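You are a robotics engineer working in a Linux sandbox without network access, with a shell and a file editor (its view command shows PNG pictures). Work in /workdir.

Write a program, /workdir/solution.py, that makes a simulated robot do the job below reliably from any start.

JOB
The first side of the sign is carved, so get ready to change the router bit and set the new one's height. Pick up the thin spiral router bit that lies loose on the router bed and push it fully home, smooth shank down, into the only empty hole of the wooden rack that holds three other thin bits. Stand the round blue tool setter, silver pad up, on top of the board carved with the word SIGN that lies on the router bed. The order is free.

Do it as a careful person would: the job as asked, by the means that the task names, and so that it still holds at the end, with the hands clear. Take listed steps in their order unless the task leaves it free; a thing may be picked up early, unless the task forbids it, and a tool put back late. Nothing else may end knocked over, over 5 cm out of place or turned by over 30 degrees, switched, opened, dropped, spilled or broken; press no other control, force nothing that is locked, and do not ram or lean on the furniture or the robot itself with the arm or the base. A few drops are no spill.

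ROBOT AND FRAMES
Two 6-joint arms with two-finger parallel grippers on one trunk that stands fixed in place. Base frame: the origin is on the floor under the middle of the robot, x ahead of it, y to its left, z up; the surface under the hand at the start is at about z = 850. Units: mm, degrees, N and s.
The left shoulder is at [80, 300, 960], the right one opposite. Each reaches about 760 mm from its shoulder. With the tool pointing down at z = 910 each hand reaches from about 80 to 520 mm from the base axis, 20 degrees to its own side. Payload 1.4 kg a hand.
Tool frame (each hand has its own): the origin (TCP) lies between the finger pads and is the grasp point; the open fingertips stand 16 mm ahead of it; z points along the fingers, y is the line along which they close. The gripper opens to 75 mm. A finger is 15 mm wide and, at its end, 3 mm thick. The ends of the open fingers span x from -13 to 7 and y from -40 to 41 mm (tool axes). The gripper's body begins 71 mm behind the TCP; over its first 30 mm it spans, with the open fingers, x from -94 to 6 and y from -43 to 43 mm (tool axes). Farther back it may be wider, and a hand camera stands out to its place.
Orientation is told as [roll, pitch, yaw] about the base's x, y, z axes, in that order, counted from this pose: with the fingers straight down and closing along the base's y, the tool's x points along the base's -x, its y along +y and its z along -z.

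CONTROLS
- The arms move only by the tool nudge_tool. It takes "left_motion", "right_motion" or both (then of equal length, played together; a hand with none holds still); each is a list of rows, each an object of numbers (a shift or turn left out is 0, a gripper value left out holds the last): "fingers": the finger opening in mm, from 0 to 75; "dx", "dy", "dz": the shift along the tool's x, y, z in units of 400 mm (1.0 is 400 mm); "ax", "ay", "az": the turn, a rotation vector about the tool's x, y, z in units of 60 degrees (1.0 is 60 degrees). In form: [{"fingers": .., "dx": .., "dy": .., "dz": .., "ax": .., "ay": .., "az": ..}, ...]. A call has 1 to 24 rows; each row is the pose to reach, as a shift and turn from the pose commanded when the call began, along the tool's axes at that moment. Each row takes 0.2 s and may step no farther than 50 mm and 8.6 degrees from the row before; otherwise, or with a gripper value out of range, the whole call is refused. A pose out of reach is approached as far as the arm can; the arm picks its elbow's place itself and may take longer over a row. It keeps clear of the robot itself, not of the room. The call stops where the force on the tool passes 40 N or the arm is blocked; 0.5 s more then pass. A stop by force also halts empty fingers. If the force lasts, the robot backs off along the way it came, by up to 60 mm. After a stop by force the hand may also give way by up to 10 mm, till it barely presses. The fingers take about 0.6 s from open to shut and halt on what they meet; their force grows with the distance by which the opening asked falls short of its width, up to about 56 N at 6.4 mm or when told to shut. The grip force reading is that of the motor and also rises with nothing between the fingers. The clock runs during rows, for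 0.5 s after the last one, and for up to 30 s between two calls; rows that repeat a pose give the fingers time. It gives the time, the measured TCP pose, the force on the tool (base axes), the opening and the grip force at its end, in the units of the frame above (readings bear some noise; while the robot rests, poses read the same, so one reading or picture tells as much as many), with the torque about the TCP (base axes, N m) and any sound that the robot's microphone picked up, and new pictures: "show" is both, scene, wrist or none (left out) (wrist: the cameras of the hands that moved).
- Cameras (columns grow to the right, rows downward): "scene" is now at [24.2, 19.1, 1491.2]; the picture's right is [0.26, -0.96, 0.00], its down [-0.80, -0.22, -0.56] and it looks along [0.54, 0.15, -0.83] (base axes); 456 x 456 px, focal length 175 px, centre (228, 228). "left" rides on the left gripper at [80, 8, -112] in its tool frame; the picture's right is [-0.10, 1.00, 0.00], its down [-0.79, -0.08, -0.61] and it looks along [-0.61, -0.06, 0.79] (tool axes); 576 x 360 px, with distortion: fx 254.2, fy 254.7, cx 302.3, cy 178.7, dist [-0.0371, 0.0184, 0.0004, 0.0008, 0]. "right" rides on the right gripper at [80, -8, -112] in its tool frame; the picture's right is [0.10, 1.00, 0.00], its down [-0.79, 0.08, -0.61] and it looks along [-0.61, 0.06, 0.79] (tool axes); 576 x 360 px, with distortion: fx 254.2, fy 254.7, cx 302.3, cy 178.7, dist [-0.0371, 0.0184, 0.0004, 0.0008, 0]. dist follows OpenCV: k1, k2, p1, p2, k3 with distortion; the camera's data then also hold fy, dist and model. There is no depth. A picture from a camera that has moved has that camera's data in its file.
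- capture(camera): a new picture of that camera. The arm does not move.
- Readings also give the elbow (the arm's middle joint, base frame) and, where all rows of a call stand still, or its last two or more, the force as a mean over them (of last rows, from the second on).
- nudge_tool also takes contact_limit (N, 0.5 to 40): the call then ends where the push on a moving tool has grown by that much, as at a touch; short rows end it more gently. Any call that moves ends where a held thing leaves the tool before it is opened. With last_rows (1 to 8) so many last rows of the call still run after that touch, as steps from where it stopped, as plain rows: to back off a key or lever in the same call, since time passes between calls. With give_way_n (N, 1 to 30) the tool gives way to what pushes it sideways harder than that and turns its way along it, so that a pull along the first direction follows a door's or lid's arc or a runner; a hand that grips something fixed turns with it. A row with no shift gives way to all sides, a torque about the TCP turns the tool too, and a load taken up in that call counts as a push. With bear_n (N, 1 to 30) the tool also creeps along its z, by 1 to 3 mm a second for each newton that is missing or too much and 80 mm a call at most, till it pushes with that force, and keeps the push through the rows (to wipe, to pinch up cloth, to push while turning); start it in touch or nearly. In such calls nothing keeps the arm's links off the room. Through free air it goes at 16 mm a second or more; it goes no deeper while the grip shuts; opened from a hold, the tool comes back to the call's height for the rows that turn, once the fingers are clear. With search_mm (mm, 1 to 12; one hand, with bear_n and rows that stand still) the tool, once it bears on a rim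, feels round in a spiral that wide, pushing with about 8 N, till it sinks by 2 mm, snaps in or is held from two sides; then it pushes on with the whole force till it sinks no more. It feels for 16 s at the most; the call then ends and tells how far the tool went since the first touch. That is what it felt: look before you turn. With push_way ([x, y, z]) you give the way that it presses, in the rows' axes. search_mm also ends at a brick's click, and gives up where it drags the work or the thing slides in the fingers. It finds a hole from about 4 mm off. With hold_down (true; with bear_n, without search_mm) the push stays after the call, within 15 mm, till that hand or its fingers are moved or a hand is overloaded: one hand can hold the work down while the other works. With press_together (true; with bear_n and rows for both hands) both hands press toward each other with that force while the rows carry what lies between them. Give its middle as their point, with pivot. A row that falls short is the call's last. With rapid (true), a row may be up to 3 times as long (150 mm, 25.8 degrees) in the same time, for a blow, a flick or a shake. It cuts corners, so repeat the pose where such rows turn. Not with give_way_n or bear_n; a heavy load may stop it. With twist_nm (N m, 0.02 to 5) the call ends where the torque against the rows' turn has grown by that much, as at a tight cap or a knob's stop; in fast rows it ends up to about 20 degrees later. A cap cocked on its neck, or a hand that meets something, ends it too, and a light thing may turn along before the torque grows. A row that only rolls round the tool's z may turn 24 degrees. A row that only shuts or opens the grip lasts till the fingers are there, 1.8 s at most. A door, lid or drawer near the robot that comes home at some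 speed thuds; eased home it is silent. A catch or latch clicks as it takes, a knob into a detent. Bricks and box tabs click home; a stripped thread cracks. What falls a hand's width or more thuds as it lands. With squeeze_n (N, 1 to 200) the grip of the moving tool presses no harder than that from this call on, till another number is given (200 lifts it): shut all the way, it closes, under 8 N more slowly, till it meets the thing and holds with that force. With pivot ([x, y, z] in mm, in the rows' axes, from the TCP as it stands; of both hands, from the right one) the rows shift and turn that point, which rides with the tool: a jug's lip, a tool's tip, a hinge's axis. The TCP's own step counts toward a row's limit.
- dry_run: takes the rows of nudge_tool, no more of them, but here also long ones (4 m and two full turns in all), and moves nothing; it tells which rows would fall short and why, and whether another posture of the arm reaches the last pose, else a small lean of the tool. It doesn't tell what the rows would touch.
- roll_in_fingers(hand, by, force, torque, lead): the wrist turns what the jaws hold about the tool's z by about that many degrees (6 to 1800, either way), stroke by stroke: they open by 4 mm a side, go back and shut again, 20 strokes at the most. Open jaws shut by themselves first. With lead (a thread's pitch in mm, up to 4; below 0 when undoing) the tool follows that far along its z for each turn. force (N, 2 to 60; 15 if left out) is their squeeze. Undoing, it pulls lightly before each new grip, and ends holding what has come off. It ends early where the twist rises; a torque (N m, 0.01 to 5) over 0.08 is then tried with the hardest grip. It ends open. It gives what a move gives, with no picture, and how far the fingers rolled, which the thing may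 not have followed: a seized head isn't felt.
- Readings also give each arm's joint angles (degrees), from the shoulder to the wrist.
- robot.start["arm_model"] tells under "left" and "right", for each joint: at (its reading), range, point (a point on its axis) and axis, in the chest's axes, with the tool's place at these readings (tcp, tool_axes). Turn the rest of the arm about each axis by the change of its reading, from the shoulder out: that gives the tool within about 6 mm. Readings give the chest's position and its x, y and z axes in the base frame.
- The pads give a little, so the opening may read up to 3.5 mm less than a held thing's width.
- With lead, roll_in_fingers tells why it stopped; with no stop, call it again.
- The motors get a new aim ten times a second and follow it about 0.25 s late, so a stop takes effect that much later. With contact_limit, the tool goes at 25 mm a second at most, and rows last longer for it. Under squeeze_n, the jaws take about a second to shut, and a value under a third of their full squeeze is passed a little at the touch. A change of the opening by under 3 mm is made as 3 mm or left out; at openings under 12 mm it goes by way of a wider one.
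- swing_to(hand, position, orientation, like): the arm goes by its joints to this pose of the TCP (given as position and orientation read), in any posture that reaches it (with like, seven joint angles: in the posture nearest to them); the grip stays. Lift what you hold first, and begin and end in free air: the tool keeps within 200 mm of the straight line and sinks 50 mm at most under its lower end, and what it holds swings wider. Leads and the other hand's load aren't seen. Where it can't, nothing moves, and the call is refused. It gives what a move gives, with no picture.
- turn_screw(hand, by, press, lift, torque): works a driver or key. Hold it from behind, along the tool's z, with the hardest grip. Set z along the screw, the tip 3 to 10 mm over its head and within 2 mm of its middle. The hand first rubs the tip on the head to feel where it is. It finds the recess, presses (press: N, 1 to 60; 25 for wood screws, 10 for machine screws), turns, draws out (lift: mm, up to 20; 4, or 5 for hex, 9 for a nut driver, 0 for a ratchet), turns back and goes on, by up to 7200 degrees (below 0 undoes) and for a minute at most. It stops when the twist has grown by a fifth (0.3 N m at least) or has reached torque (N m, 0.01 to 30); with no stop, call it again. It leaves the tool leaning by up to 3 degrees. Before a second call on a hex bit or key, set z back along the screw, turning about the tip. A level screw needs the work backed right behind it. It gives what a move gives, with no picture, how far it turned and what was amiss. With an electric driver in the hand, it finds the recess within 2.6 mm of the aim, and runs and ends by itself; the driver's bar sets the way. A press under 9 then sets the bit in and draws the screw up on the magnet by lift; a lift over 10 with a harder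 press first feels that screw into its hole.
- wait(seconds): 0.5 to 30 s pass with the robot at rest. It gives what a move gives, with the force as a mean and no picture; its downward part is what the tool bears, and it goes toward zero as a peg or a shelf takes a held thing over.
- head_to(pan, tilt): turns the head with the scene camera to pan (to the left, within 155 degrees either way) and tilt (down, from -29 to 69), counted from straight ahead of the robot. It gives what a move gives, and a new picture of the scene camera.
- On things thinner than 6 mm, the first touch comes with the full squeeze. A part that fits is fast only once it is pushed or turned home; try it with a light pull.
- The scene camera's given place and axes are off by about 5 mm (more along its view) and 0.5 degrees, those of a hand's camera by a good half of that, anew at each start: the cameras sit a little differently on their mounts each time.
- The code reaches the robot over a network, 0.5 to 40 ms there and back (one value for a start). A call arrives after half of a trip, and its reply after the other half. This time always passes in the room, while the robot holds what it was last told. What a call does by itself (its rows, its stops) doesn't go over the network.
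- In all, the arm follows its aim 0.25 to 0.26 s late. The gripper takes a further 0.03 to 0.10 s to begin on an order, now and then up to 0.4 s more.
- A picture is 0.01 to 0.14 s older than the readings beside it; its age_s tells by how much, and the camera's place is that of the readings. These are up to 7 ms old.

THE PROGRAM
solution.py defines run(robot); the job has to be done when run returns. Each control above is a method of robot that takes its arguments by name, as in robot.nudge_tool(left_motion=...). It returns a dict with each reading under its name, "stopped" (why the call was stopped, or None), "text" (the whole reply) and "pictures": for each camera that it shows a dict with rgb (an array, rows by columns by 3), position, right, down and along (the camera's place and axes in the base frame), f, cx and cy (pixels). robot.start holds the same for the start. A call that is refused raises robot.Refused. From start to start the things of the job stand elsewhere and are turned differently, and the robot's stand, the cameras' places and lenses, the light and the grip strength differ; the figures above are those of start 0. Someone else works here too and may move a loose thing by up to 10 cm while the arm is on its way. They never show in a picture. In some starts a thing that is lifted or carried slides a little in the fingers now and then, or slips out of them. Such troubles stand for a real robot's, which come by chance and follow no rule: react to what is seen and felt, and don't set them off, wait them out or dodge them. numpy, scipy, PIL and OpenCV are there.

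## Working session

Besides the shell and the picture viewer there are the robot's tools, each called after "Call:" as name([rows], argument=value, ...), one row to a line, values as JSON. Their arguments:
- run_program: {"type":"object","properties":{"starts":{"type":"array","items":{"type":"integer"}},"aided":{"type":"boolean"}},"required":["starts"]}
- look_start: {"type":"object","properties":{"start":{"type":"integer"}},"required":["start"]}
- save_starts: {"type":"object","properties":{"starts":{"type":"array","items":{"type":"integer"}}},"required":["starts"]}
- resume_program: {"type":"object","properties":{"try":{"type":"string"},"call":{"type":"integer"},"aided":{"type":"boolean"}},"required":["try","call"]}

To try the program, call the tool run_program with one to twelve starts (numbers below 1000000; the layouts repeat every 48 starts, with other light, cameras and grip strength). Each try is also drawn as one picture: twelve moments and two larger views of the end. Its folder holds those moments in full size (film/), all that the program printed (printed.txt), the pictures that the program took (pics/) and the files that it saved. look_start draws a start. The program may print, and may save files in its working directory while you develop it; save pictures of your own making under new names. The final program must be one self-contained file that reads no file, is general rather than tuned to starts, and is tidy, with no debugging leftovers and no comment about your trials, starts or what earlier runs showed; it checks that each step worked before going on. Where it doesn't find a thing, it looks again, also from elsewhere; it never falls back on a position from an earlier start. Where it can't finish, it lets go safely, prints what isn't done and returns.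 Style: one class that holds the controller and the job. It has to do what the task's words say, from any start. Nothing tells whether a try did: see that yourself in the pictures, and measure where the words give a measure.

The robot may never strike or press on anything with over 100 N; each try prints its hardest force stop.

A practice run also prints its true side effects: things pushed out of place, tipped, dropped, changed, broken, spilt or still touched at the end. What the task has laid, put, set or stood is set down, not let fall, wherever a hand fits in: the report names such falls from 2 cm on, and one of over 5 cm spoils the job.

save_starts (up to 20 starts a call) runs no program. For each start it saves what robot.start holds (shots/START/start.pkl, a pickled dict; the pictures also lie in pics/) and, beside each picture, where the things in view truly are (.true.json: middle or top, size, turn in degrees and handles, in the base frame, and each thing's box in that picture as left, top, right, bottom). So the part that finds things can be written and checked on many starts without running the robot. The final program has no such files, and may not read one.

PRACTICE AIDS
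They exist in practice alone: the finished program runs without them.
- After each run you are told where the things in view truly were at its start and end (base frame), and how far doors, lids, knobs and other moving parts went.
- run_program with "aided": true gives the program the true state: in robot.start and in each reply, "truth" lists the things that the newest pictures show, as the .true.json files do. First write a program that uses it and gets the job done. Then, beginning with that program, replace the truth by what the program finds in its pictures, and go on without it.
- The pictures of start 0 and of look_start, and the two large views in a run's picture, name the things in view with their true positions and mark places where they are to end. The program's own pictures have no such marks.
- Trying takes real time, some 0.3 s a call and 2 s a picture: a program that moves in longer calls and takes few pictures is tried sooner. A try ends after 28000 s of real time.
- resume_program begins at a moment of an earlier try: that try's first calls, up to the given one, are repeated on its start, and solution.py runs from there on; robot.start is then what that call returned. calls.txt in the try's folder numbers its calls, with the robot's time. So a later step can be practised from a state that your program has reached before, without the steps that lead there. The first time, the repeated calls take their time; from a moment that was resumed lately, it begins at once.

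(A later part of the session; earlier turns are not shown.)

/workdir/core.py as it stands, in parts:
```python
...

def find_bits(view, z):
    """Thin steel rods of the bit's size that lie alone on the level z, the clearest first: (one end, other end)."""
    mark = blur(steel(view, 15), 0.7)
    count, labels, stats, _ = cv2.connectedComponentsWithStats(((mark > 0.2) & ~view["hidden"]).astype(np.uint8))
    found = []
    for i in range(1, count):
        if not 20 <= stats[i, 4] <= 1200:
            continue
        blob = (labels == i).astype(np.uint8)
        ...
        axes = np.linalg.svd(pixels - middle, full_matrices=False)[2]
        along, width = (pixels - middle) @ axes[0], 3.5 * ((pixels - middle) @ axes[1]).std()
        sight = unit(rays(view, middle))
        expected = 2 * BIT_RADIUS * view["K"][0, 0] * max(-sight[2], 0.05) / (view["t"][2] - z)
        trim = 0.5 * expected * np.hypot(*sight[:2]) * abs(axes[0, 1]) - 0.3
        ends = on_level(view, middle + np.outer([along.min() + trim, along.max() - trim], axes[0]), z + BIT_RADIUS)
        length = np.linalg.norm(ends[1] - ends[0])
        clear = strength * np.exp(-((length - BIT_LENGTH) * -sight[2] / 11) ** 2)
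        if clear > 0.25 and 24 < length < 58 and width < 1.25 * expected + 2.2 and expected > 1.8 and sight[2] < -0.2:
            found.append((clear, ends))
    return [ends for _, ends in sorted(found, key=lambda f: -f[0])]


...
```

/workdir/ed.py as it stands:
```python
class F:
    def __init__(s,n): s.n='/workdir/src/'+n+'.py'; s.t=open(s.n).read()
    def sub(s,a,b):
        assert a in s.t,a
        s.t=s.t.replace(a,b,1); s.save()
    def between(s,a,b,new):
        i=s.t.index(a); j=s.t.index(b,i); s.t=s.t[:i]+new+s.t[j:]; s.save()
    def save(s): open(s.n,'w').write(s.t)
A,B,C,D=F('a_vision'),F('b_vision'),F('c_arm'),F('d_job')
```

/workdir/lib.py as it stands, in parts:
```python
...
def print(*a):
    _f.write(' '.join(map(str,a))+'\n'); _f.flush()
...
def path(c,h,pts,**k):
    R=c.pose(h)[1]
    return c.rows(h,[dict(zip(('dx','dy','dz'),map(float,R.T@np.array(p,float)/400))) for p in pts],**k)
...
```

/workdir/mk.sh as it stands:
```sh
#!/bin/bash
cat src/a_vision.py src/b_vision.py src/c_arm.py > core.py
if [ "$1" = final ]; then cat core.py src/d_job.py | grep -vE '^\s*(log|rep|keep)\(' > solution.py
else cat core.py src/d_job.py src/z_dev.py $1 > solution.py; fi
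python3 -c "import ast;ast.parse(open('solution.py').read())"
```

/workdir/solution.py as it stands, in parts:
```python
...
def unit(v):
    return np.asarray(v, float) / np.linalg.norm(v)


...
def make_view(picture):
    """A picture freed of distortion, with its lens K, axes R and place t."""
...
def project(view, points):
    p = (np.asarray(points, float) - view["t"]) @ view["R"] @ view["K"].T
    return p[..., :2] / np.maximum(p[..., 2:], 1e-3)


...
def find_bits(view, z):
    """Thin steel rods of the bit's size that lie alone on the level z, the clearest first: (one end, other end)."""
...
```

```bash
cd /workdir; for r in 039 040 043 047; do python3 sm.py $r 2>/dev/null | grep -oE 'IN#[0-9]+ at [-0-9.,]+' ; done | tr '\n' ';'; echo
cat > cand.py <<'E'
# every candidate of find_bits in stored pictures of the right hand, with the saturation of its core against the bed round it
import sys, glob, json, os, pickle
import numpy as np, cv2
from PIL import Image
from multiprocessing import Pool
import solution as S
cv2.setNumThreads(1)
def load(p):
    d=json.load(open(p[:-4]+'.json')); d['rgb']=np.array(Image.open(p).convert('RGB')); return d
def one(p):
    try: pic=load(p)
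    except Exception: return []
    if pic['position'][2]<950 or pic['down'][2]<-0.3: return []
    v=S.make_view(pic); out=[]
    if v['wood'].sum()<500: return []
    for e in S.find_bits(v,S.BED):
        a,b=S.project(v,e); w=S.unit(b-a); n=np.array([-w[1],w[0]]); L=np.linalg.norm(b-a)
        line=np.linspace(a,b,30)
        cut=lambda o: cv2.remap(v['rgb'],(line+o*n)[None].astype(np.float32),None,cv2.INTER_LINEAR)[0].mean(0)
        core=cut(0); 
        s,t=np.meshgrid(np.linspace(-0.4,1.4,72),np.linspace(-0.5,0.5,40))
        im=cv2.remap(v['rgb'],(a+L*(s[...,None]*w+t[...,None]*n)).astype(np.float32),None,cv2.INTER_LINEAR)
        wood=np.median(v['rgb'][v['wood']],0)
        sat=lambda c:(c[0]-c[2])/(c[0]+1)
        out.append(dict(p=p,ends=e,ratio=sat(core)/sat(wood),core=core,wood=wood,im=(im/wood[0]*220).clip(0,255).astype(np.uint8)))
    return out
if __name__=='__main__':
    ps=[p for p in sorted(glob.glob('runs/*/pics/*_right.png')) if int(p[5:8])>=25]
    print(len(ps))
    with Pool(2) as P: res=sum(P.map(one,ps,20),[])
    pickle.dump(res,open('cand.pkl','wb')); r=np.array([c['ratio'] for c in res]); print(len(res)); print(np.histogram(r,np.arange(0,1.6,0.1)))
E
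time python3 cand.py
```

```text
IN#2 at 0.9,0.5;IN#3 at 0.2,-0.1;IN#3 at -0.2,-0.7;IN#4 at -0.6,-0.2;IN#5 at 0.3,-0.0;IN#5 at -0.5,0.4;IN#2 at 0.1,-0.0;IN#3 at -0.4,-0.4;IN#2 at -0.1,0.3;IN#2 at -0.5,0.1;IN#1 at 0.4,-0.7;IN#2 at -0.0,0.2;IN#10 at -0.0,-0.7;IN#2 at 1.2,0.3;IN#4 at 0.9,0.2;IN#6 at -0.4,-0.1;IN#1 at -0.2,-0.5;IN#2 at -1.0,0.6;IN#2 at 0.8,0.3;IN#3 at -0.8,0.3;IN#9 at -0.2,0.3;IN#4 at 0.5,-0.2;IN#8 at -0.3,0.8;IN#2 at 0.9,0.6;IN#3 at 1.6,0.3;IN#2 at 1.1,-0.3;IN#12 at -0.0,-0.5;IN#2 at -0.8,-0.5;IN#2 at 1.9,1.4;
4397
1426
(array([  0,   0,   0,   0,   0,   4,  39, 101, 132, 154, 176, 126,  49,
       154, 304]), array([0. , 0.1, 0.2, 0.3, 0.4, 0.5, 0.6, 0.7, 0.8, 0.9, 1. , 1.1, 1.2,
       1.3, 1.4, 1.5]))
real	2m45.888s
user	4m0.014s
sys	0m10.704s
```

```bash
cd /workdir; python3 - <<'E'
import pickle, numpy as np, cv2
from PIL import Image
res=pickle.load(open('cand.pkl','rb'))
rng=np.random.default_rng(0)
rows=[]
for lo,hi in [(0.5,0.8),(0.8,0.95),(0.95,1.05),(1.05,1.1),(1.1,1.15),(1.15,1.2),(1.2,1.25),(1.25,1.3),(1.3,1.35),(1.35,1.4),(1.4,1.5),(1.5,9)]:
    c=[x for x in res if lo<=x['ratio']<hi]
    idx=rng.permutation(len(c))[:13]
    t=[cv2.resize(c[i]['im'],None,fx=1.5,fy=1.5) for i in idx]
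    lab=np.zeros((60,108,3),np.uint8); cv2.putText(lab,'%.2f n%d'%(lo,len(c)),(2,35),0,0.5,(255,255,255),1)
    t+= [np.zeros((60,108,3),np.uint8)]*(13-len(t))
    rows.append(np.hstack([lab]+t))
Image.fromarray(np.vstack(rows)).save('chk_e.png')
for x in res:
    if '052_start1004' in x['p']: print(x['p'][-13:],x['ends'].mean(0).round(),round(x['ratio'],2),x['core'].round(),x['wood'].round())
E
```

```text
000_right.png [ 451. -130.  852.] 1.02 [37. 28. 15.] [110.  83.  47.]
000_right.png [ 516. -270.  852.] 1.55 [33. 19.  3.] [110.  83.  47.]
096_right.png [ 461. -138.  852.] 0.86 [53. 42. 26.] [117.  87.  49.]
102_right.png [ 480. -115.  852.] 0.86 [49. 39. 25.] [129.  98.  55.]
105_right.png [ 475. -130.  852.] 0.92 [47. 36. 21.] [122.  91.  50.]
206_right.png [ 469. -157.  852.] 1.08 [44. 32. 16.] [114.  85.  47.]
211_right.png [609. -68. 852.] 1.44 [48. 28.  7.] [129.  96.  54.]
219_right.png [ 480. -148.  852.] 0.8 [53. 43. 28.] [122.  91.  50.]
```

View /workdir/chk_e.png

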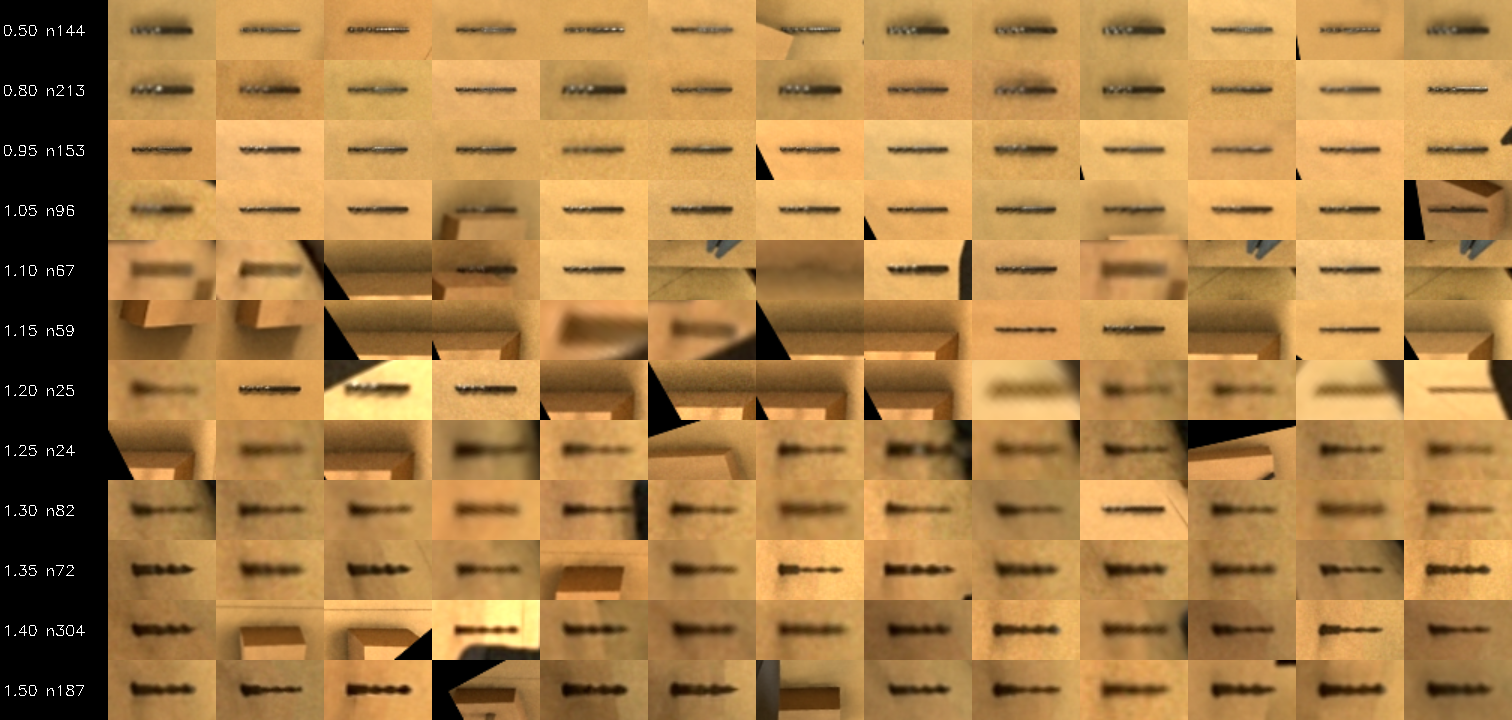

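```bash
cd /workdir; cat > cand2.py <<'E'
import pickle, json, numpy as np, cv2
from PIL import Image
from multiprocessing import Pool
import solution as S
from cand import load
def one(c):
    v=S.make_view(load(c['p'])); e=c['ends']
    a,b=S.project(v,e); w=S.unit(b-a); n=np.array([-w[1],w[0]])
    expected=2*S.BIT_RADIUS*v['K'][0,0]/np.linalg.norm(e.mean(0)-v['t'])
    line=np.linspace(a,b,30)
    cuts=line+np.array([-1,0,1])[:,None,None]*n*(expected/2+3)
    l,core,r=cv2.remap(v['rgb'],cuts.astype(np.float32),None,cv2.INTER_LINEAR).mean(1)
    ch=lambda x:x[0]-x[2]
    c.update(ridge=1-ch(core)/max(min(ch(l),ch(r)),1),dark=1-core[0]/max(min(l[0],r[0]),1),dist=np.linalg.norm(e.mean(0)-v['t']))
    return c
if __name__=='__main__':
    with Pool(2) as P: res=P.map(one,pickle.load(open('cand.pkl','rb')),20)
    pickle.dump(res,open('cand2.pkl','wb'))
    rng=np.random.default_rng(0); rows=[]
    for lo,hi in [(-9,0.05),(0.05,0.15),(0.15,0.2),(0.2,0.25),(0.25,0.3),(0.3,0.35),(0.35,0.4),(0.4,0.45),(0.45,0.5),(0.5,0.6),(0.6,9)]:
        c=[x for x in res if lo<=x['ridge']<hi and (x['ratio']<1.25 or '000_' not in x['p'])]
        idx=rng.permutation(len(c))[:13]
        t=[cv2.resize(c[i]['im'],None,fx=1.5,fy=1.5) for i in idx]
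        for k,i in zip(t,idx): cv2.putText(k,'%.2f'%c[i]['ratio'],(2,10),0,0.35,(0,0,255),1)
        lab=np.zeros((60,108,3),np.uint8); cv2.putText(lab,'%.2f n%d'%(lo,len(c)),(2,35),0,0.5,(255,255,255),1)
        t+= [np.zeros((60,108,3),np.uint8)]*(13-len(t))
        rows.append(np.hstack([lab]+t))
    Image.fromarray(np.vstack(rows)).save('chk_e.png')
E
python3 cand2.py
f(){ sed -n "/def $2(/,/^\$/p" $1 | grep -vE '^\s*(log|rep|keep)\('; }
for fn in find_hole peck approach off_hole press bring_bit_over_hole refit_rack lift_bit look follow shift; do diff <(f runs/047_start48/solution.py $fn) <(f solution.py $fn) > /dev/null && echo "$fn same" || { echo "$fn DIFF"; diff <(f runs/047_start48/solution.py $fn) <(f solution.py $fn); }; done
```

```text
find_hole same
peck same
approach same
off_hole DIFF
2c2
<         """By sight: how far a point of the bit is beside the hole if it is level with the rack's top, and how far over that."""
---
>         """By sight: how far a point of the bit is beside the hole if level with the rack's top, and how far over that."""
press same
bring_bit_over_hole DIFF
7c7,8
<             if self.see_rack(view, self.rack["middle"]) and self.refit_rack(view) and np.linalg.norm(self.hole() - expected) < 40:
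---
>             seen = self.see_rack(view, self.rack["middle"]) and self.refit_rack(view)
>             if seen and np.linalg.norm(self.hole() - expected) < 40:
refit_rack same
lift_bit same
look DIFF
9c9,10
<             score, distance = range_fingertips(view, fingertip + np.outer([-1, 1], self.pose(hand)[1][:, 1]) * (self.width(hand) + 3) / 2)
---
>             tips = fingertip + np.outer([-1, 1], self.pose(hand)[1][:, 1]) * (self.width(hand) + 3) / 2
>             score, distance = range_fingertips(view, tips)
follow same
shift same
```

View /workdir/chk_e.png

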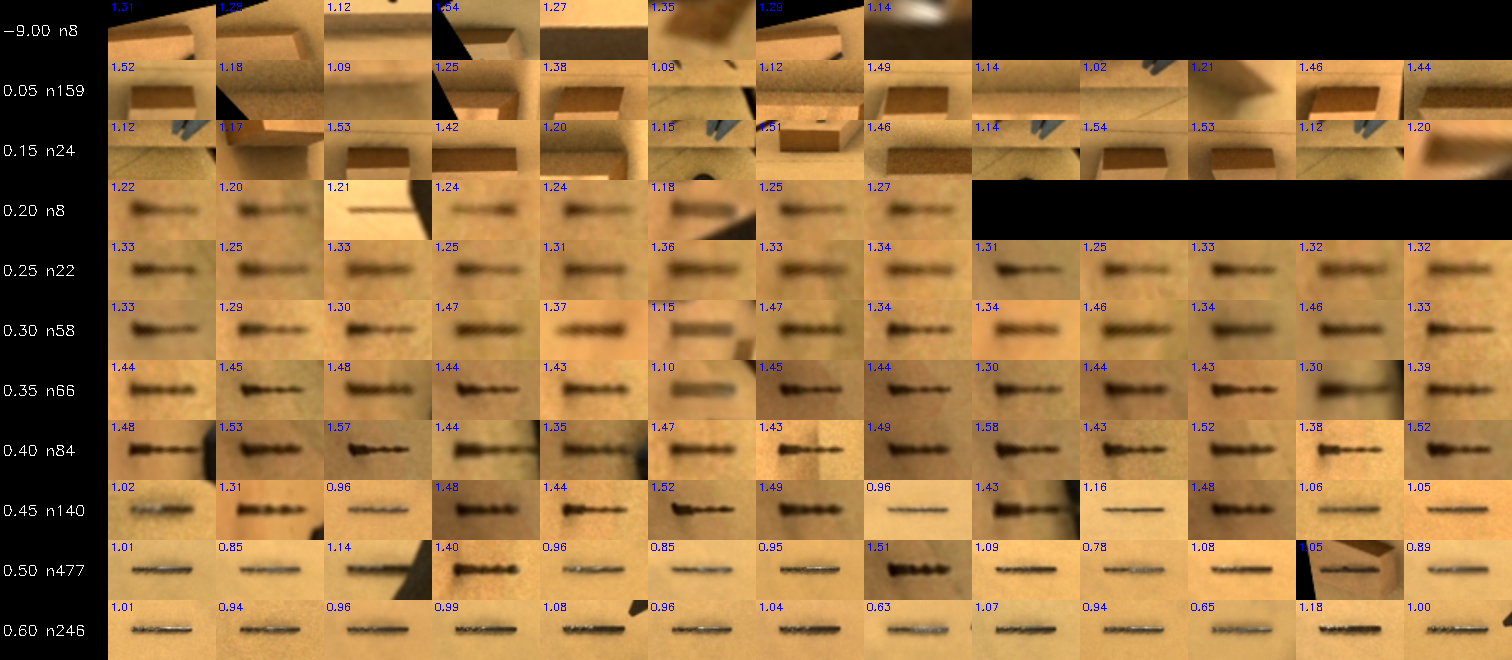

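```bash
cd /workdir; cp -r src old/src_52; python3 - <<'E'
import pickle
res=pickle.load(open('cand2.pkl','rb'))
print(sorted((round(float(c['ridge']),2),round(float(c['ratio']),2),int(c['dist']),c['p'][5:]) for c in res if 0.2<c['ridge']<0.43 and c['ratio']<1.09)[:12])
import sys; sys.path.insert(0,'/workdir')
from ed import *
B.sub('''def find_bits(view, z):''','''def stands_out(view, a, b, width):
    """How much less colour a line of this width has than the paler of its two sides; at a block's edge, little."""
    cuts = np.linspace(a, b, 30) + np.array([-1, 0, 1])[:, None, None] * (width / 2 + 3) * unit(b - a)[::-1] * [1, -1]
    left, line, right = cv2.remap(view["rgb"], cuts.astype(np.float32), None, cv2.INTER_LINEAR).mean(1) @ [1, 0, -1]
    return 1 - line / max(min(left, right), 1)


def find_bits(view, z):''')
B.sub('''        if clear > 0.25 and 24 < length < 58 and width < 1.25 * expected + 2.2 and expected > 1.8 and sight[2] < -0.2:
            found.append((clear, ends))
''','''        sized = 24 < length < 58 and width < 1.25 * expected + 2.2 and expected > 1.8 and sight[2] < -0.2
        if clear > 0.25 and sized and stands_out(view, *project(view, ends), expected) > 0.27:
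            found.append((clear, ends))
''')
E
./mk.sh; grep -n "def find_hole" -A32 src/d_job.py; cat src/z_dev.py | cut -c1-200
```

```text
[(0.42, 1.07, 286, '046_start30/pics/181_right.png')]
754:    def find_hole(self, about, R):
755-        """Pecks where the hole most likely is, by sight and by where it was missed, until the bit sinks in."""
756-        beside = self.hole() + 8 * self.rack["axes"][:, 0] * np.sign(SLOTS[self.slot])
757-        self.steer("right", beside + 20 * UP, R, about, pace=5)
758-        here = self.press("right", -UP, 42, beside, about, step=1.5, lag=8.0, least=9.0)
759-        log("top", here, "seen", self.hole())
760-        rep(self, "top")
761-        grid = np.stack([*np.meshgrid(*[np.arange(-4, 4.01, 0.1)] * 2), np.zeros((81, 81))], -1)
762-        chance = np.exp(-0.5 * ((grid[..., :2] / [0.9, 0.6]) ** 2).sum(-1))
763-        grid, tops, aim, drift = grid @ turn(UP * heading_of(R[:, 2])).T, [], np.zeros(3), np.zeros(3)
764-        for count in range(PECKS):
765-            off = self.off_hole(about)[0]
766-            chance *= 1 - 0.7 * np.exp(-(np.linalg.norm(grid - off, axis=-1) / 0.55) ** 2)
767-            drift += 0.3 * np.clip(off - aim, -1, 1) * (count > 1)
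768-            tops.append(here[2])
769-            aim = grid.reshape(-1, 3)[np.argmax(blur(chance, 5.0))]
770-            log("peck", count, "off", off, "aim", aim, "z", here[2], "height", 0, "drift", drift)
771-            mouth = np.r_[(here - off + aim - drift)[:2], np.median(tops[-5:])]
772-            self.shift("right", 22 * UP, pace=8)
773-            self.approach(mouth + 4 * UP, R, about)
774-            here = self.peck(mouth, about)
775-            log("   landed", here - mouth)
776-            rep(self, "  ")
777-            if here[2] < mouth[2] - 3:
778-                return np.r_[here[:2], mouth[2]]
779-        raise RuntimeError("the bit didn't find the hole")
780-
781-    def push_home(self, mouth, held):
782-        """Pushes the bit down the hole, makes sure by sight that it is in it, and lets go."""
783-        depth = mouth[2] - self.press("right", -UP, 22, mouth, held[1], step=2.0, lag=16.0)[2]
784-        off, height = self.off_hole(held[1] + depth * unit(held[0] - held[1]))
785-        log("depth", depth, off, height, self.now["right_wrist_force"])
786-        rep(self, "home")


import pickle, builtins
_f=open('log.txt','w'); _n=[0]
np.set_printoptions(precision=1,suppress=True,linewidth=220,legacy='1.25')
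def _r(a):
    if isinstance(a,float): return round(float(a),3)
    if isinstance(a,(list,tuple)): return [_r(x) for x in a]
    if isinstance(a,np.ndarray): return np.round(a,2 if np.abs(a).max(initial=0)<30 else 1).tolist()
    return a
def log(*a):
    _f.write(' '.join(str(_r(x)) for x in a)+'\n'); _f.flush()
_T={}
def _truth(o):
    for t in o.get('truth') or []: _T[t['name']]=t
def rep(c,tag,h='right'):
    o=c.now; _truth(o); s=''
    for n in (('spiral router bit','bit rack') if h=='right' else ('tool setter','carved sign')):
        t=_T.get(n)
        if t: s+=f" {n.split()[-1]}({','.join(str(int(x)) for x in t['centre'])} yaw{t['yaw']:.0f} tilt{t['tilt']} foot{t['foot_top_z'][0]:.0f})"
    log(f" [{o['time']:.0f}s]",tag,'ft',c.point(h),o[h+'_orientation'],'w',o[h+'_grip_width'],s)
def keep(c,cam,view):
    _n[0]+=1; _truth(c.now)
    v={k:(x.astype(np.uint8) if k=='rgb' else x) for k,x in view.items() if k not in('hue','wood','hidden')}
    pickle.dump(dict(view=v,cam=cam,truth=dict(_T),now={k:x for k,x in c.now.items() if k not in('pictures','truth','arm_model')}),open(f'v{_n[0]:03}.pkl','wb'))
    log(f'  <v{_n[0]:03} {cam}>')
```

Call:
run_program(starts=[1005,1006,1007], aided=true)

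```text
start 1005: the program ran to its end; ended at 275 s after 238 calls; force stops 0; side effects: none; picture: runs/053_start1005/film.png
truly, at the start (base frame, mm): front bit rack hole top [530.0, -228.0, 854.0], turned 180.0 degrees; tool setter middle [607.0, 145.0, 858.0], turned -141.0 degrees; carved sign middle [457.0, 344.0, 856.0], turned 4.0 degrees; ball-nose router bit middle [530.0, -284.0, 873.0], turned 180.0 degrees; bit rack middle [530.0, -270.0, 860.0], turned 180.0 degrees; engraving router bit middle [530.0, -256.0, 873.0], turned 180.0 degrees; tool setter pad middle [607.0, 145.0, 868.0], slid to -0.0 (shut 0.0, open 3.0); down jog key middle [666.0, -458.0, 903.0], slid to -0.0 (shut 0.0, open 3.0); hold-down clamp middle [711.0, 221.0, 860.0], turned 91.0 degrees; collet spanner middle [723.0, -298.0, 852.0], turned 0.0 degrees; locating pin middle [660.0, -75.0, 876.0], turned -90.0 degrees; program dial middle [685.0, -515.0, 909.0], turned to 180.0 degrees (shut 0.0, open 180.0); locating pin middle [690.0, -75.0, 876.0], turned -90.0 degrees; pin block middle [705.0, -75.0, 860.0], turned -90.0 degrees; locating pin middle [720.0, -75.0, 876.0], turned -90.0 degrees; marker pen middle [794.0, -178.0, 859.0], turned -84.0 degrees
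truly, at the end (base frame, mm): spiral router bit middle [533.0, -229.0, 873.0], turned -172.0 degrees; front bit rack hole top [533.0, -229.0, 854.0], turned 179.0 degrees; tool setter middle [462.0, 331.0, 870.0], turned -113.0 degrees; carved sign middle [457.0, 344.0, 856.0], turned 4.0 degrees; engraving router bit middle [533.0, -257.0, 873.0], turned 179.0 degrees; ball-nose router bit middle [532.0, -285.0, 873.0], turned 179.0 degrees; tool setter pad middle [462.0, 331.0, 880.0], slid to -0.0 (shut 0.0, open 3.0); fine router bit middle [531.0, -313.0, 873.0], turned 179.0 degrees; bit rack middle [532.0, -271.0, 860.0], turned 179.0 degrees; forward jog key middle [670.0, -403.0, 903.0], slid to -0.0 (shut 0.0, open 3.0); down jog key middle [666.0, -458.0, 903.0], slid to -0.0 (shut 0.0, open 3.0); right jog key middle [695.0, -430.0, 903.0], slid to -0.0 (shut 0.0, open 3.0); collet spanner middle [723.0, -298.0, 852.0], turned 0.0 degrees; locating pin middle [660.0, -75.0, 876.0], turned -90.0 degrees; locating pin middle [690.0, -75.0, 876.0], turned -90.0 degrees; up jog key middle [722.0, -458.0, 903.0], slid to -0.0 (shut 0.0, open 3.0)
truly, parts that move: tool setter pad slides from 0 (shut) to 3 (open) mm: -0 at the start, -0 to -0 on the way, -0 at the end; down jog key slides from 0 (shut) to 3 (open) mm: -0 at the start, -0 to -0 on the way, -0 at the end; program dial turns from 0 (shut) to 180 (open) degrees: 180 at the start, 180 to 180 on the way, 180 at the end; power switch turns from 0 (shut) to 90 (open) degrees: 0 at the start, 0 to 0 on the way, 0 at the end; forward jog key slides from 0 (shut) to 3 (open) mm: -0 at the start, -0 to -0 on the way, -0 at the end; right jog key slides from 0 (shut) to 3 (open) mm: -0 at the start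, -0 to -0 on the way, -0 at the end; back jog key slides from 0 (shut) to 3 (open) mm: -0 at the start, -0 to -0 on the way, -0 at the end; left jog key slides from 0 (shut) to 3 (open) mm: -0 at the start, -0 to -0 on the way, -0 at the end

start 1006: the program ran to its end; ended at 595 s after 542 calls; force stops 0; side effects: none; picture: runs/053_start1006/film.png
truly, at the start (base frame, mm): front bit rack hole top [530.0, -278.0, 854.0], turned 180.0 degrees; tool setter middle [473.0, 92.0, 858.0], turned 153.0 degrees; carved sign middle [505.0, 298.0, 856.0], turned 95.0 degrees; bit rack middle [530.0, -320.0, 860.0], turned 180.0 degrees; tool setter pad middle [473.0, 92.0, 868.0], slid to -0.0 (shut 0.0, open 3.0); locating pin middle [660.0, -125.0, 876.0], turned -90.0 degrees; collet spanner middle [723.0, -348.0, 852.0], turned 0.0 degrees; wing nut middle [709.0, 171.0, 876.0], turned -90.0 degrees; locating pin middle [690.0, -125.0, 876.0], turned -90.0 degrees; hold-down clamp middle [711.0, 171.0, 860.0], turned 91.0 degrees; pin block middle [705.0, -125.0, 860.0], turned -90.0 degrees; locating pin middle [720.0, -125.0, 876.0], turned -90.0 degrees; locating pin middle [750.0, -125.0, 876.0], turned -90.0 degrees; marker pen middle [794.0, -228.0, 859.0], turned -84.0 degrees
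truly, at the end (base frame, mm): spiral router bit middle [529.0, -282.0, 873.0], turned 180.0 degrees; front bit rack hole top [528.0, -282.0, 854.0], turned -178.0 degrees; tool setter middle [515.0, 291.0, 870.0], turned 172.0 degrees; carved sign middle [505.0, 298.0, 856.0], turned 95.0 degrees; engraving router bit middle [529.0, -310.0, 873.0], turned -178.0 degrees; ball-nose router bit middle [530.0, -338.0, 873.0], turned -178.0 degrees; bit rack middle [529.0, -324.0, 860.0], turned -178.0 degrees; fine router bit middle [531.0, -366.0, 873.0], turned -178.0 degrees; tool setter pad middle [515.0, 291.0, 880.0], slid to -0.0 (shut 0.0, open 3.0); collet spanner middle [723.0, -348.0, 852.0], turned 0.0 degrees; down jog key middle [666.0, -508.0, 903.0], slid to -0.0 (shut 0.0, open 3.0); locating pin middle [660.0, -125.0, 876.0], turned -90.0 degrees; locating pin middle [690.0, -125.0, 876.0], turned -90.0 degrees; pin block middle [705.0, -125.0, 860.0], turned -90.0 degrees; locating pin middle [720.0, -125.0, 876.0], turned -90.0 degrees; program dial middle [685.0, -565.0, 909.0], turned to 180.0 degrees (shut 0.0, open 180.0)
truly, parts that move: tool setter pad slides from 0 (shut) to 3 (open) mm: -0 at the start, -0 to -0 on the way, -0 at the end; forward jog key slides from 0 (shut) to 3 (open) mm: -0 at the start, -0 to -0 on the way, -0 at the end; down jog key slides from 0 (shut) to 3 (open) mm: -0 at the start, -0 to -0 on the way, -0 at the end; home key slides from 0 (shut) to 3 (open) mm: -0 at the start, -0 to -0 on the way, -0 at the end; program dial turns from 0 (shut) to 180 (open) degrees: 180 at the start, 180 to 180 on the way, 180 at the end; pause key slides from 0 (shut) to 3 (open) mm: -0 at the start, -0 to -0 on the way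, -0 at the end; left jog key slides from 0 (shut) to 3 (open) mm: -0 at the start, -0 to -0 on the way, -0 at the end; right jog key slides from 0 (shut) to 3 (open) mm: -0 at the start, -0 to -0 on the way, -0 at the end

start 1007: the program ran to its end; ended at 384 s after 351 calls; force stops 0; side effects: none; picture: runs/053_start1007/film.png
truly, at the start (base frame, mm): front bit rack hole top [480.0, -278.0, 854.0], turned 180.0 degrees; tool setter middle [479.0, 60.0, 858.0], turned 68.0 degrees; carved sign middle [444.0, 266.0, 856.0], turned 23.0 degrees; engraving router bit middle [480.0, -306.0, 873.0], turned 180.0 degrees; bit rack middle [480.0, -320.0, 860.0], turned 180.0 degrees; ball-nose router bit middle [480.0, -334.0, 873.0], turned 180.0 degrees; tool setter pad middle [479.0, 60.0, 868.0], slid to -0.0 (shut 0.0, open 3.0); forward jog key middle [620.0, -453.0, 903.0], slid to -0.0 (shut 0.0, open 3.0); locating pin middle [610.0, -125.0, 876.0], turned -90.0 degrees; left jog key middle [645.0, -426.0, 903.0], slid to -0.0 (shut 0.0, open 3.0); collet spanner middle [673.0, -348.0, 852.0], turned 0.0 degrees; wing nut middle [659.0, 171.0, 876.0], turned -90.0 degrees; hold-down clamp middle [661.0, 171.0, 860.0], turned 91.0 degrees; locating pin middle [640.0, -125.0, 876.0], turned -90.0 degrees; down jog key middle [616.0, -508.0, 903.0], slid to -0.0 (shut 0.0, open 3.0); right jog key middle [645.0, -480.0, 903.0], slid to -0.0 (shut 0.0, open 3.0)
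truly, at the end (base frame, mm): spiral router bit middle [483.0, -282.0, 873.0], turned -38.0 degrees; front bit rack hole top [482.0, -282.0, 854.0], turned -180.0 degrees; tool setter middle [447.0, 253.0, 870.0], turned 95.0 degrees; carved sign middle [444.0, 266.0, 856.0], turned 23.0 degrees; engraving router bit middle [482.0, -310.0, 873.0], turned -180.0 degrees; ball-nose router bit middle [482.0, -338.0, 873.0], turned -180.0 degrees; tool setter pad middle [447.0, 253.0, 880.0], slid to -0.0 (shut 0.0, open 3.0); fine router bit middle [482.0, -366.0, 873.0], turned -180.0 degrees; bit rack middle [482.0, -324.0, 860.0], turned -180.0 degrees; down jog key middle [616.0, -508.0, 903.0], slid to -0.0 (shut 0.0, open 3.0); collet spanner middle [673.0, -348.0, 852.0], turned 0.0 degrees; locating pin middle [610.0, -125.0, 876.0], turned -90.0 degrees; locating pin middle [640.0, -125.0, 876.0], turned -90.0 degrees; wing nut middle [659.0, 171.0, 876.0], turned -90.0 degrees; pin block middle [655.0, -125.0, 860.0], turned -90.0 degrees; program dial middle [635.0, -565.0, 909.0], turned to 180.0 degrees (shut 0.0, open 180.0)
truly, parts that move: tool setter pad slides from 0 (shut) to 3 (open) mm: -0 at the start, -0 to -0 on the way, -0 at the end; forward jog key slides from 0 (shut) to 3 (open) mm: -0 at the start, -0 to -0 on the way, -0 at the end; left jog key slides from 0 (shut) to 3 (open) mm: -0 at the start, -0 to -0 on the way, -0 at the end; down jog key slides from 0 (shut) to 3 (open) mm: -0 at the start, -0 to -0 on the way, -0 at the end; right jog key slides from 0 (shut) to 3 (open) mm: -0 at the start, -0 to -0 on the way, -0 at the end; back jog key slides from 0 (shut) to 3 (open) mm: -0 at the start, -0 to -0 on the way, -0 at the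 end; home key slides from 0 (shut) to 3 (open) mm: -0 at the start, -0 to -0 on the way, -0 at the end; up jog key slides from 0 (shut) to 3 (open) mm: -0 at the start, -0 to -0 on the way, -0 at the end
```

```bash
cd /workdir; for s in 1006 1007; do echo == $s; python3 - $s <<'E'
import sys,re
L=open('runs/053_start%s/log.txt'%sys.argv[1]).read().split('\n')
fl=lambda l:[float(x) for x in re.findall(r'-?\d+\.?\d*',l)]
for i,l in enumerate(L):
    if l.startswith(('overhang','slid','top','depth')): print(l[:130])
    if l.startswith('peck'):
        f=fl(l); g=fl(L[i+1]); m=re.search(r'bit\(.*',L[i+2])
        print(int(f[0]),'off %.1f,%.1f aim %.1f,%.1f | landed %.1f,%.1f,%.1f'%(f[1],f[2],f[4],f[5],*g[:3]), m.group(0).replace(' foot',' f') if int(f[0])%4==0 or g[2]<-3 else '')
E
done
```

```text
== 1006
overhang 10.393 tail -4.949 -0.578 2.084
overhang 8.603 tail 2.654 -0.624 6.781
slid [-0.1, 0.16, -0.4] True
top [532.1, -264.6, 877.2] seen [531.3, -272.3, 881.9]
0 off 1.3,4.2 aim 0.0,-0.0 | landed 0.8,0.0,0.0 bit(514,-244,925 yaw180 tilt176 f906) rack(530,-320,860 yaw180 tilt0 f850)
1 off 0.7,2.1 aim 0.0,-0.0 | landed 1.2,0.2,0.4 
2 off 1.4,0.7 aim 0.0,-0.0 | landed 1.1,0.7,1.1 
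3 off 0.8,0.0 aim -0.1,0.1 | landed -0.2,-0.7,-0.5 
4 off -0.9,-1.1 aim -0.1,0.1 | landed 0.6,-0.7,-0.3 bit(514,-244,925 yaw180 tilt176 f906) rack(530,-320,860 yaw180 tilt0 f850)
5 off -0.1,-1.3 aim -0.2,0.1 | landed 1.7,0.1,-0.5 
6 off 0.9,1.0 aim -0.2,0.1 | landed 0.9,0.1,0.1 
7 off 0.1,0.5 aim -0.1,-0.2 | landed 1.1,1.1,0.3 
8 off 0.9,0.5 aim -0.1,-0.2 | landed 0.9,-1.1,-0.1 bit(514,-244,925 yaw180 tilt176 f906) rack(529,-321,860 yaw-179 tilt0 f850)
9 off 1.8,0.7 aim -0.1,-0.2 | landed 1.0,0.2,0.3 
10 off 0.3,-1.1 aim -0.2,0.0 | landed 0.1,-0.3,-0.4 
11 off -1.6,-1.6 aim -0.2,0.0 | landed 0.3,0.2,1.2 
12 off -1.2,0.1 aim -0.2,-0.1 | landed 0.2,-0.2,-0.3 bit(514,-244,925 yaw180 tilt176 f906) rack(528,-321,860 yaw-178 tilt0 f850)
13 off -1.0,0.4 aim -0.1,-0.1 | landed 0.3,-0.4,0.0 
14 off -0.5,0.6 aim -0.0,-0.2 | landed 0.5,-0.4,0.2 
15 off -0.1,-0.3 aim 0.1,-0.3 | landed -0.7,-0.5,0.1 
16 off -0.9,-0.8 aim 0.1,-0.3 | landed 0.3,-0.1,-5.2 bit(514,-244,925 yaw180 tilt176 f906) rack(529,-322,860 yaw-178 tilt0 f850)
depth 16.514 [0.11, -0.1, 0.01] -3.061 [-0.8, 0.2, 5.0]
== 1007
overhang 10.359 tail -4.709 -0.643 2.003
overhang 9.59 tail -0.387 -0.652 7.079
slid [0.58, 0.22, -0.26] True
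top [479.7, -269.7, 870.0] seen [478.4, -276.8, 871.4]
0 off 3.6,6.6 aim 0.0,-0.0 | landed 0.7,-0.5,0.4 bit(479,-278,889 yaw-40 tilt176 f870) rack(481,-320,860 yaw180 tilt0 f850)
1 off -0.7,1.1 aim 0.1,-0.1 | landed 2.7,-2.3,-0.3 
2 off 0.1,-0.8 aim -0.1,0.1 | landed 0.4,-0.5,0.7 
3 off -0.2,-0.2 aim 0.1,0.3 | landed 1.3,0.1,0.7 
4 off 2.6,1.3 aim 0.1,0.3 | landed 1.6,-0.3,-0.1 bit(483,-281,889 yaw-40 tilt176 f870) rack(483,-324,860 yaw180 tilt0 f850)
5 off 1.2,0.7 aim 0.1,0.3 | landed 0.8,0.3,-0.1 
6 off 1.2,0.7 aim -0.0,0.2 | landed 0.3,0.2,-4.4 bit(481,-282,884 yaw-40 tilt176 f865) rack(482,-324,860 yaw-179 tilt0 f850)
depth 16.127 [0.08, -0.2, -0.01] -2.159 [1.3, -0.1, 4.6]
```

```bash
cd /workdir; python3 - <<'E'
import sys; sys.path.insert(0,'/workdir')
from ed import *
B.sub('"""How much less colour a line of this width has than the paler of its two sides; at a block\'s edge, little."""','"""How much less of the wood\'s colour a line of this width has than both its sides; little at a block\'s edge."""')
E
./mk.sh final; diff old/final_1.py solution.py; cp solution.py old/final_2.py; awk 'length>125' solution.py | wc -l; grep -nE 'open\(|pickle|truth|log\(|rep\(|keep\(' solution.py
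```

```text
410a411,417
> def stands_out(view, a, b, width):
>     """How much less of the wood's colour a line of this width has than both its sides; little at a block's edge."""
>     cuts = np.linspace(a, b, 30) + np.array([-1, 0, 1])[:, None, None] * (width / 2 + 3) * unit(b - a)[::-1] * [1, -1]
>     left, line, right = cv2.remap(view["rgb"], cuts.astype(np.float32), None, cv2.INTER_LINEAR).mean(1) @ [1, 0, -1]
>     return 1 - line / max(min(left, right), 1)
> 
> 
437c444,445
<         if clear > 0.25 and 24 < length < 58 and width < 1.25 * expected + 2.2 and expected > 1.8 and sight[2] < -0.2:
---
>         sized = 24 < length < 58 and width < 1.25 * expected + 2.2 and expected > 1.8 and sight[2] < -0.2
>         if clear > 0.25 and sized and stands_out(view, *project(view, ends), expected) > 0.27:
0
305:    layers = np.dstack([np.log(view["rgb"][..., 0] + view["rgb"][..., 1] + 10), view["wood"] & ~view["hidden"]])
462:    return float(np.log(ripple[0] / ripple[1]))
```

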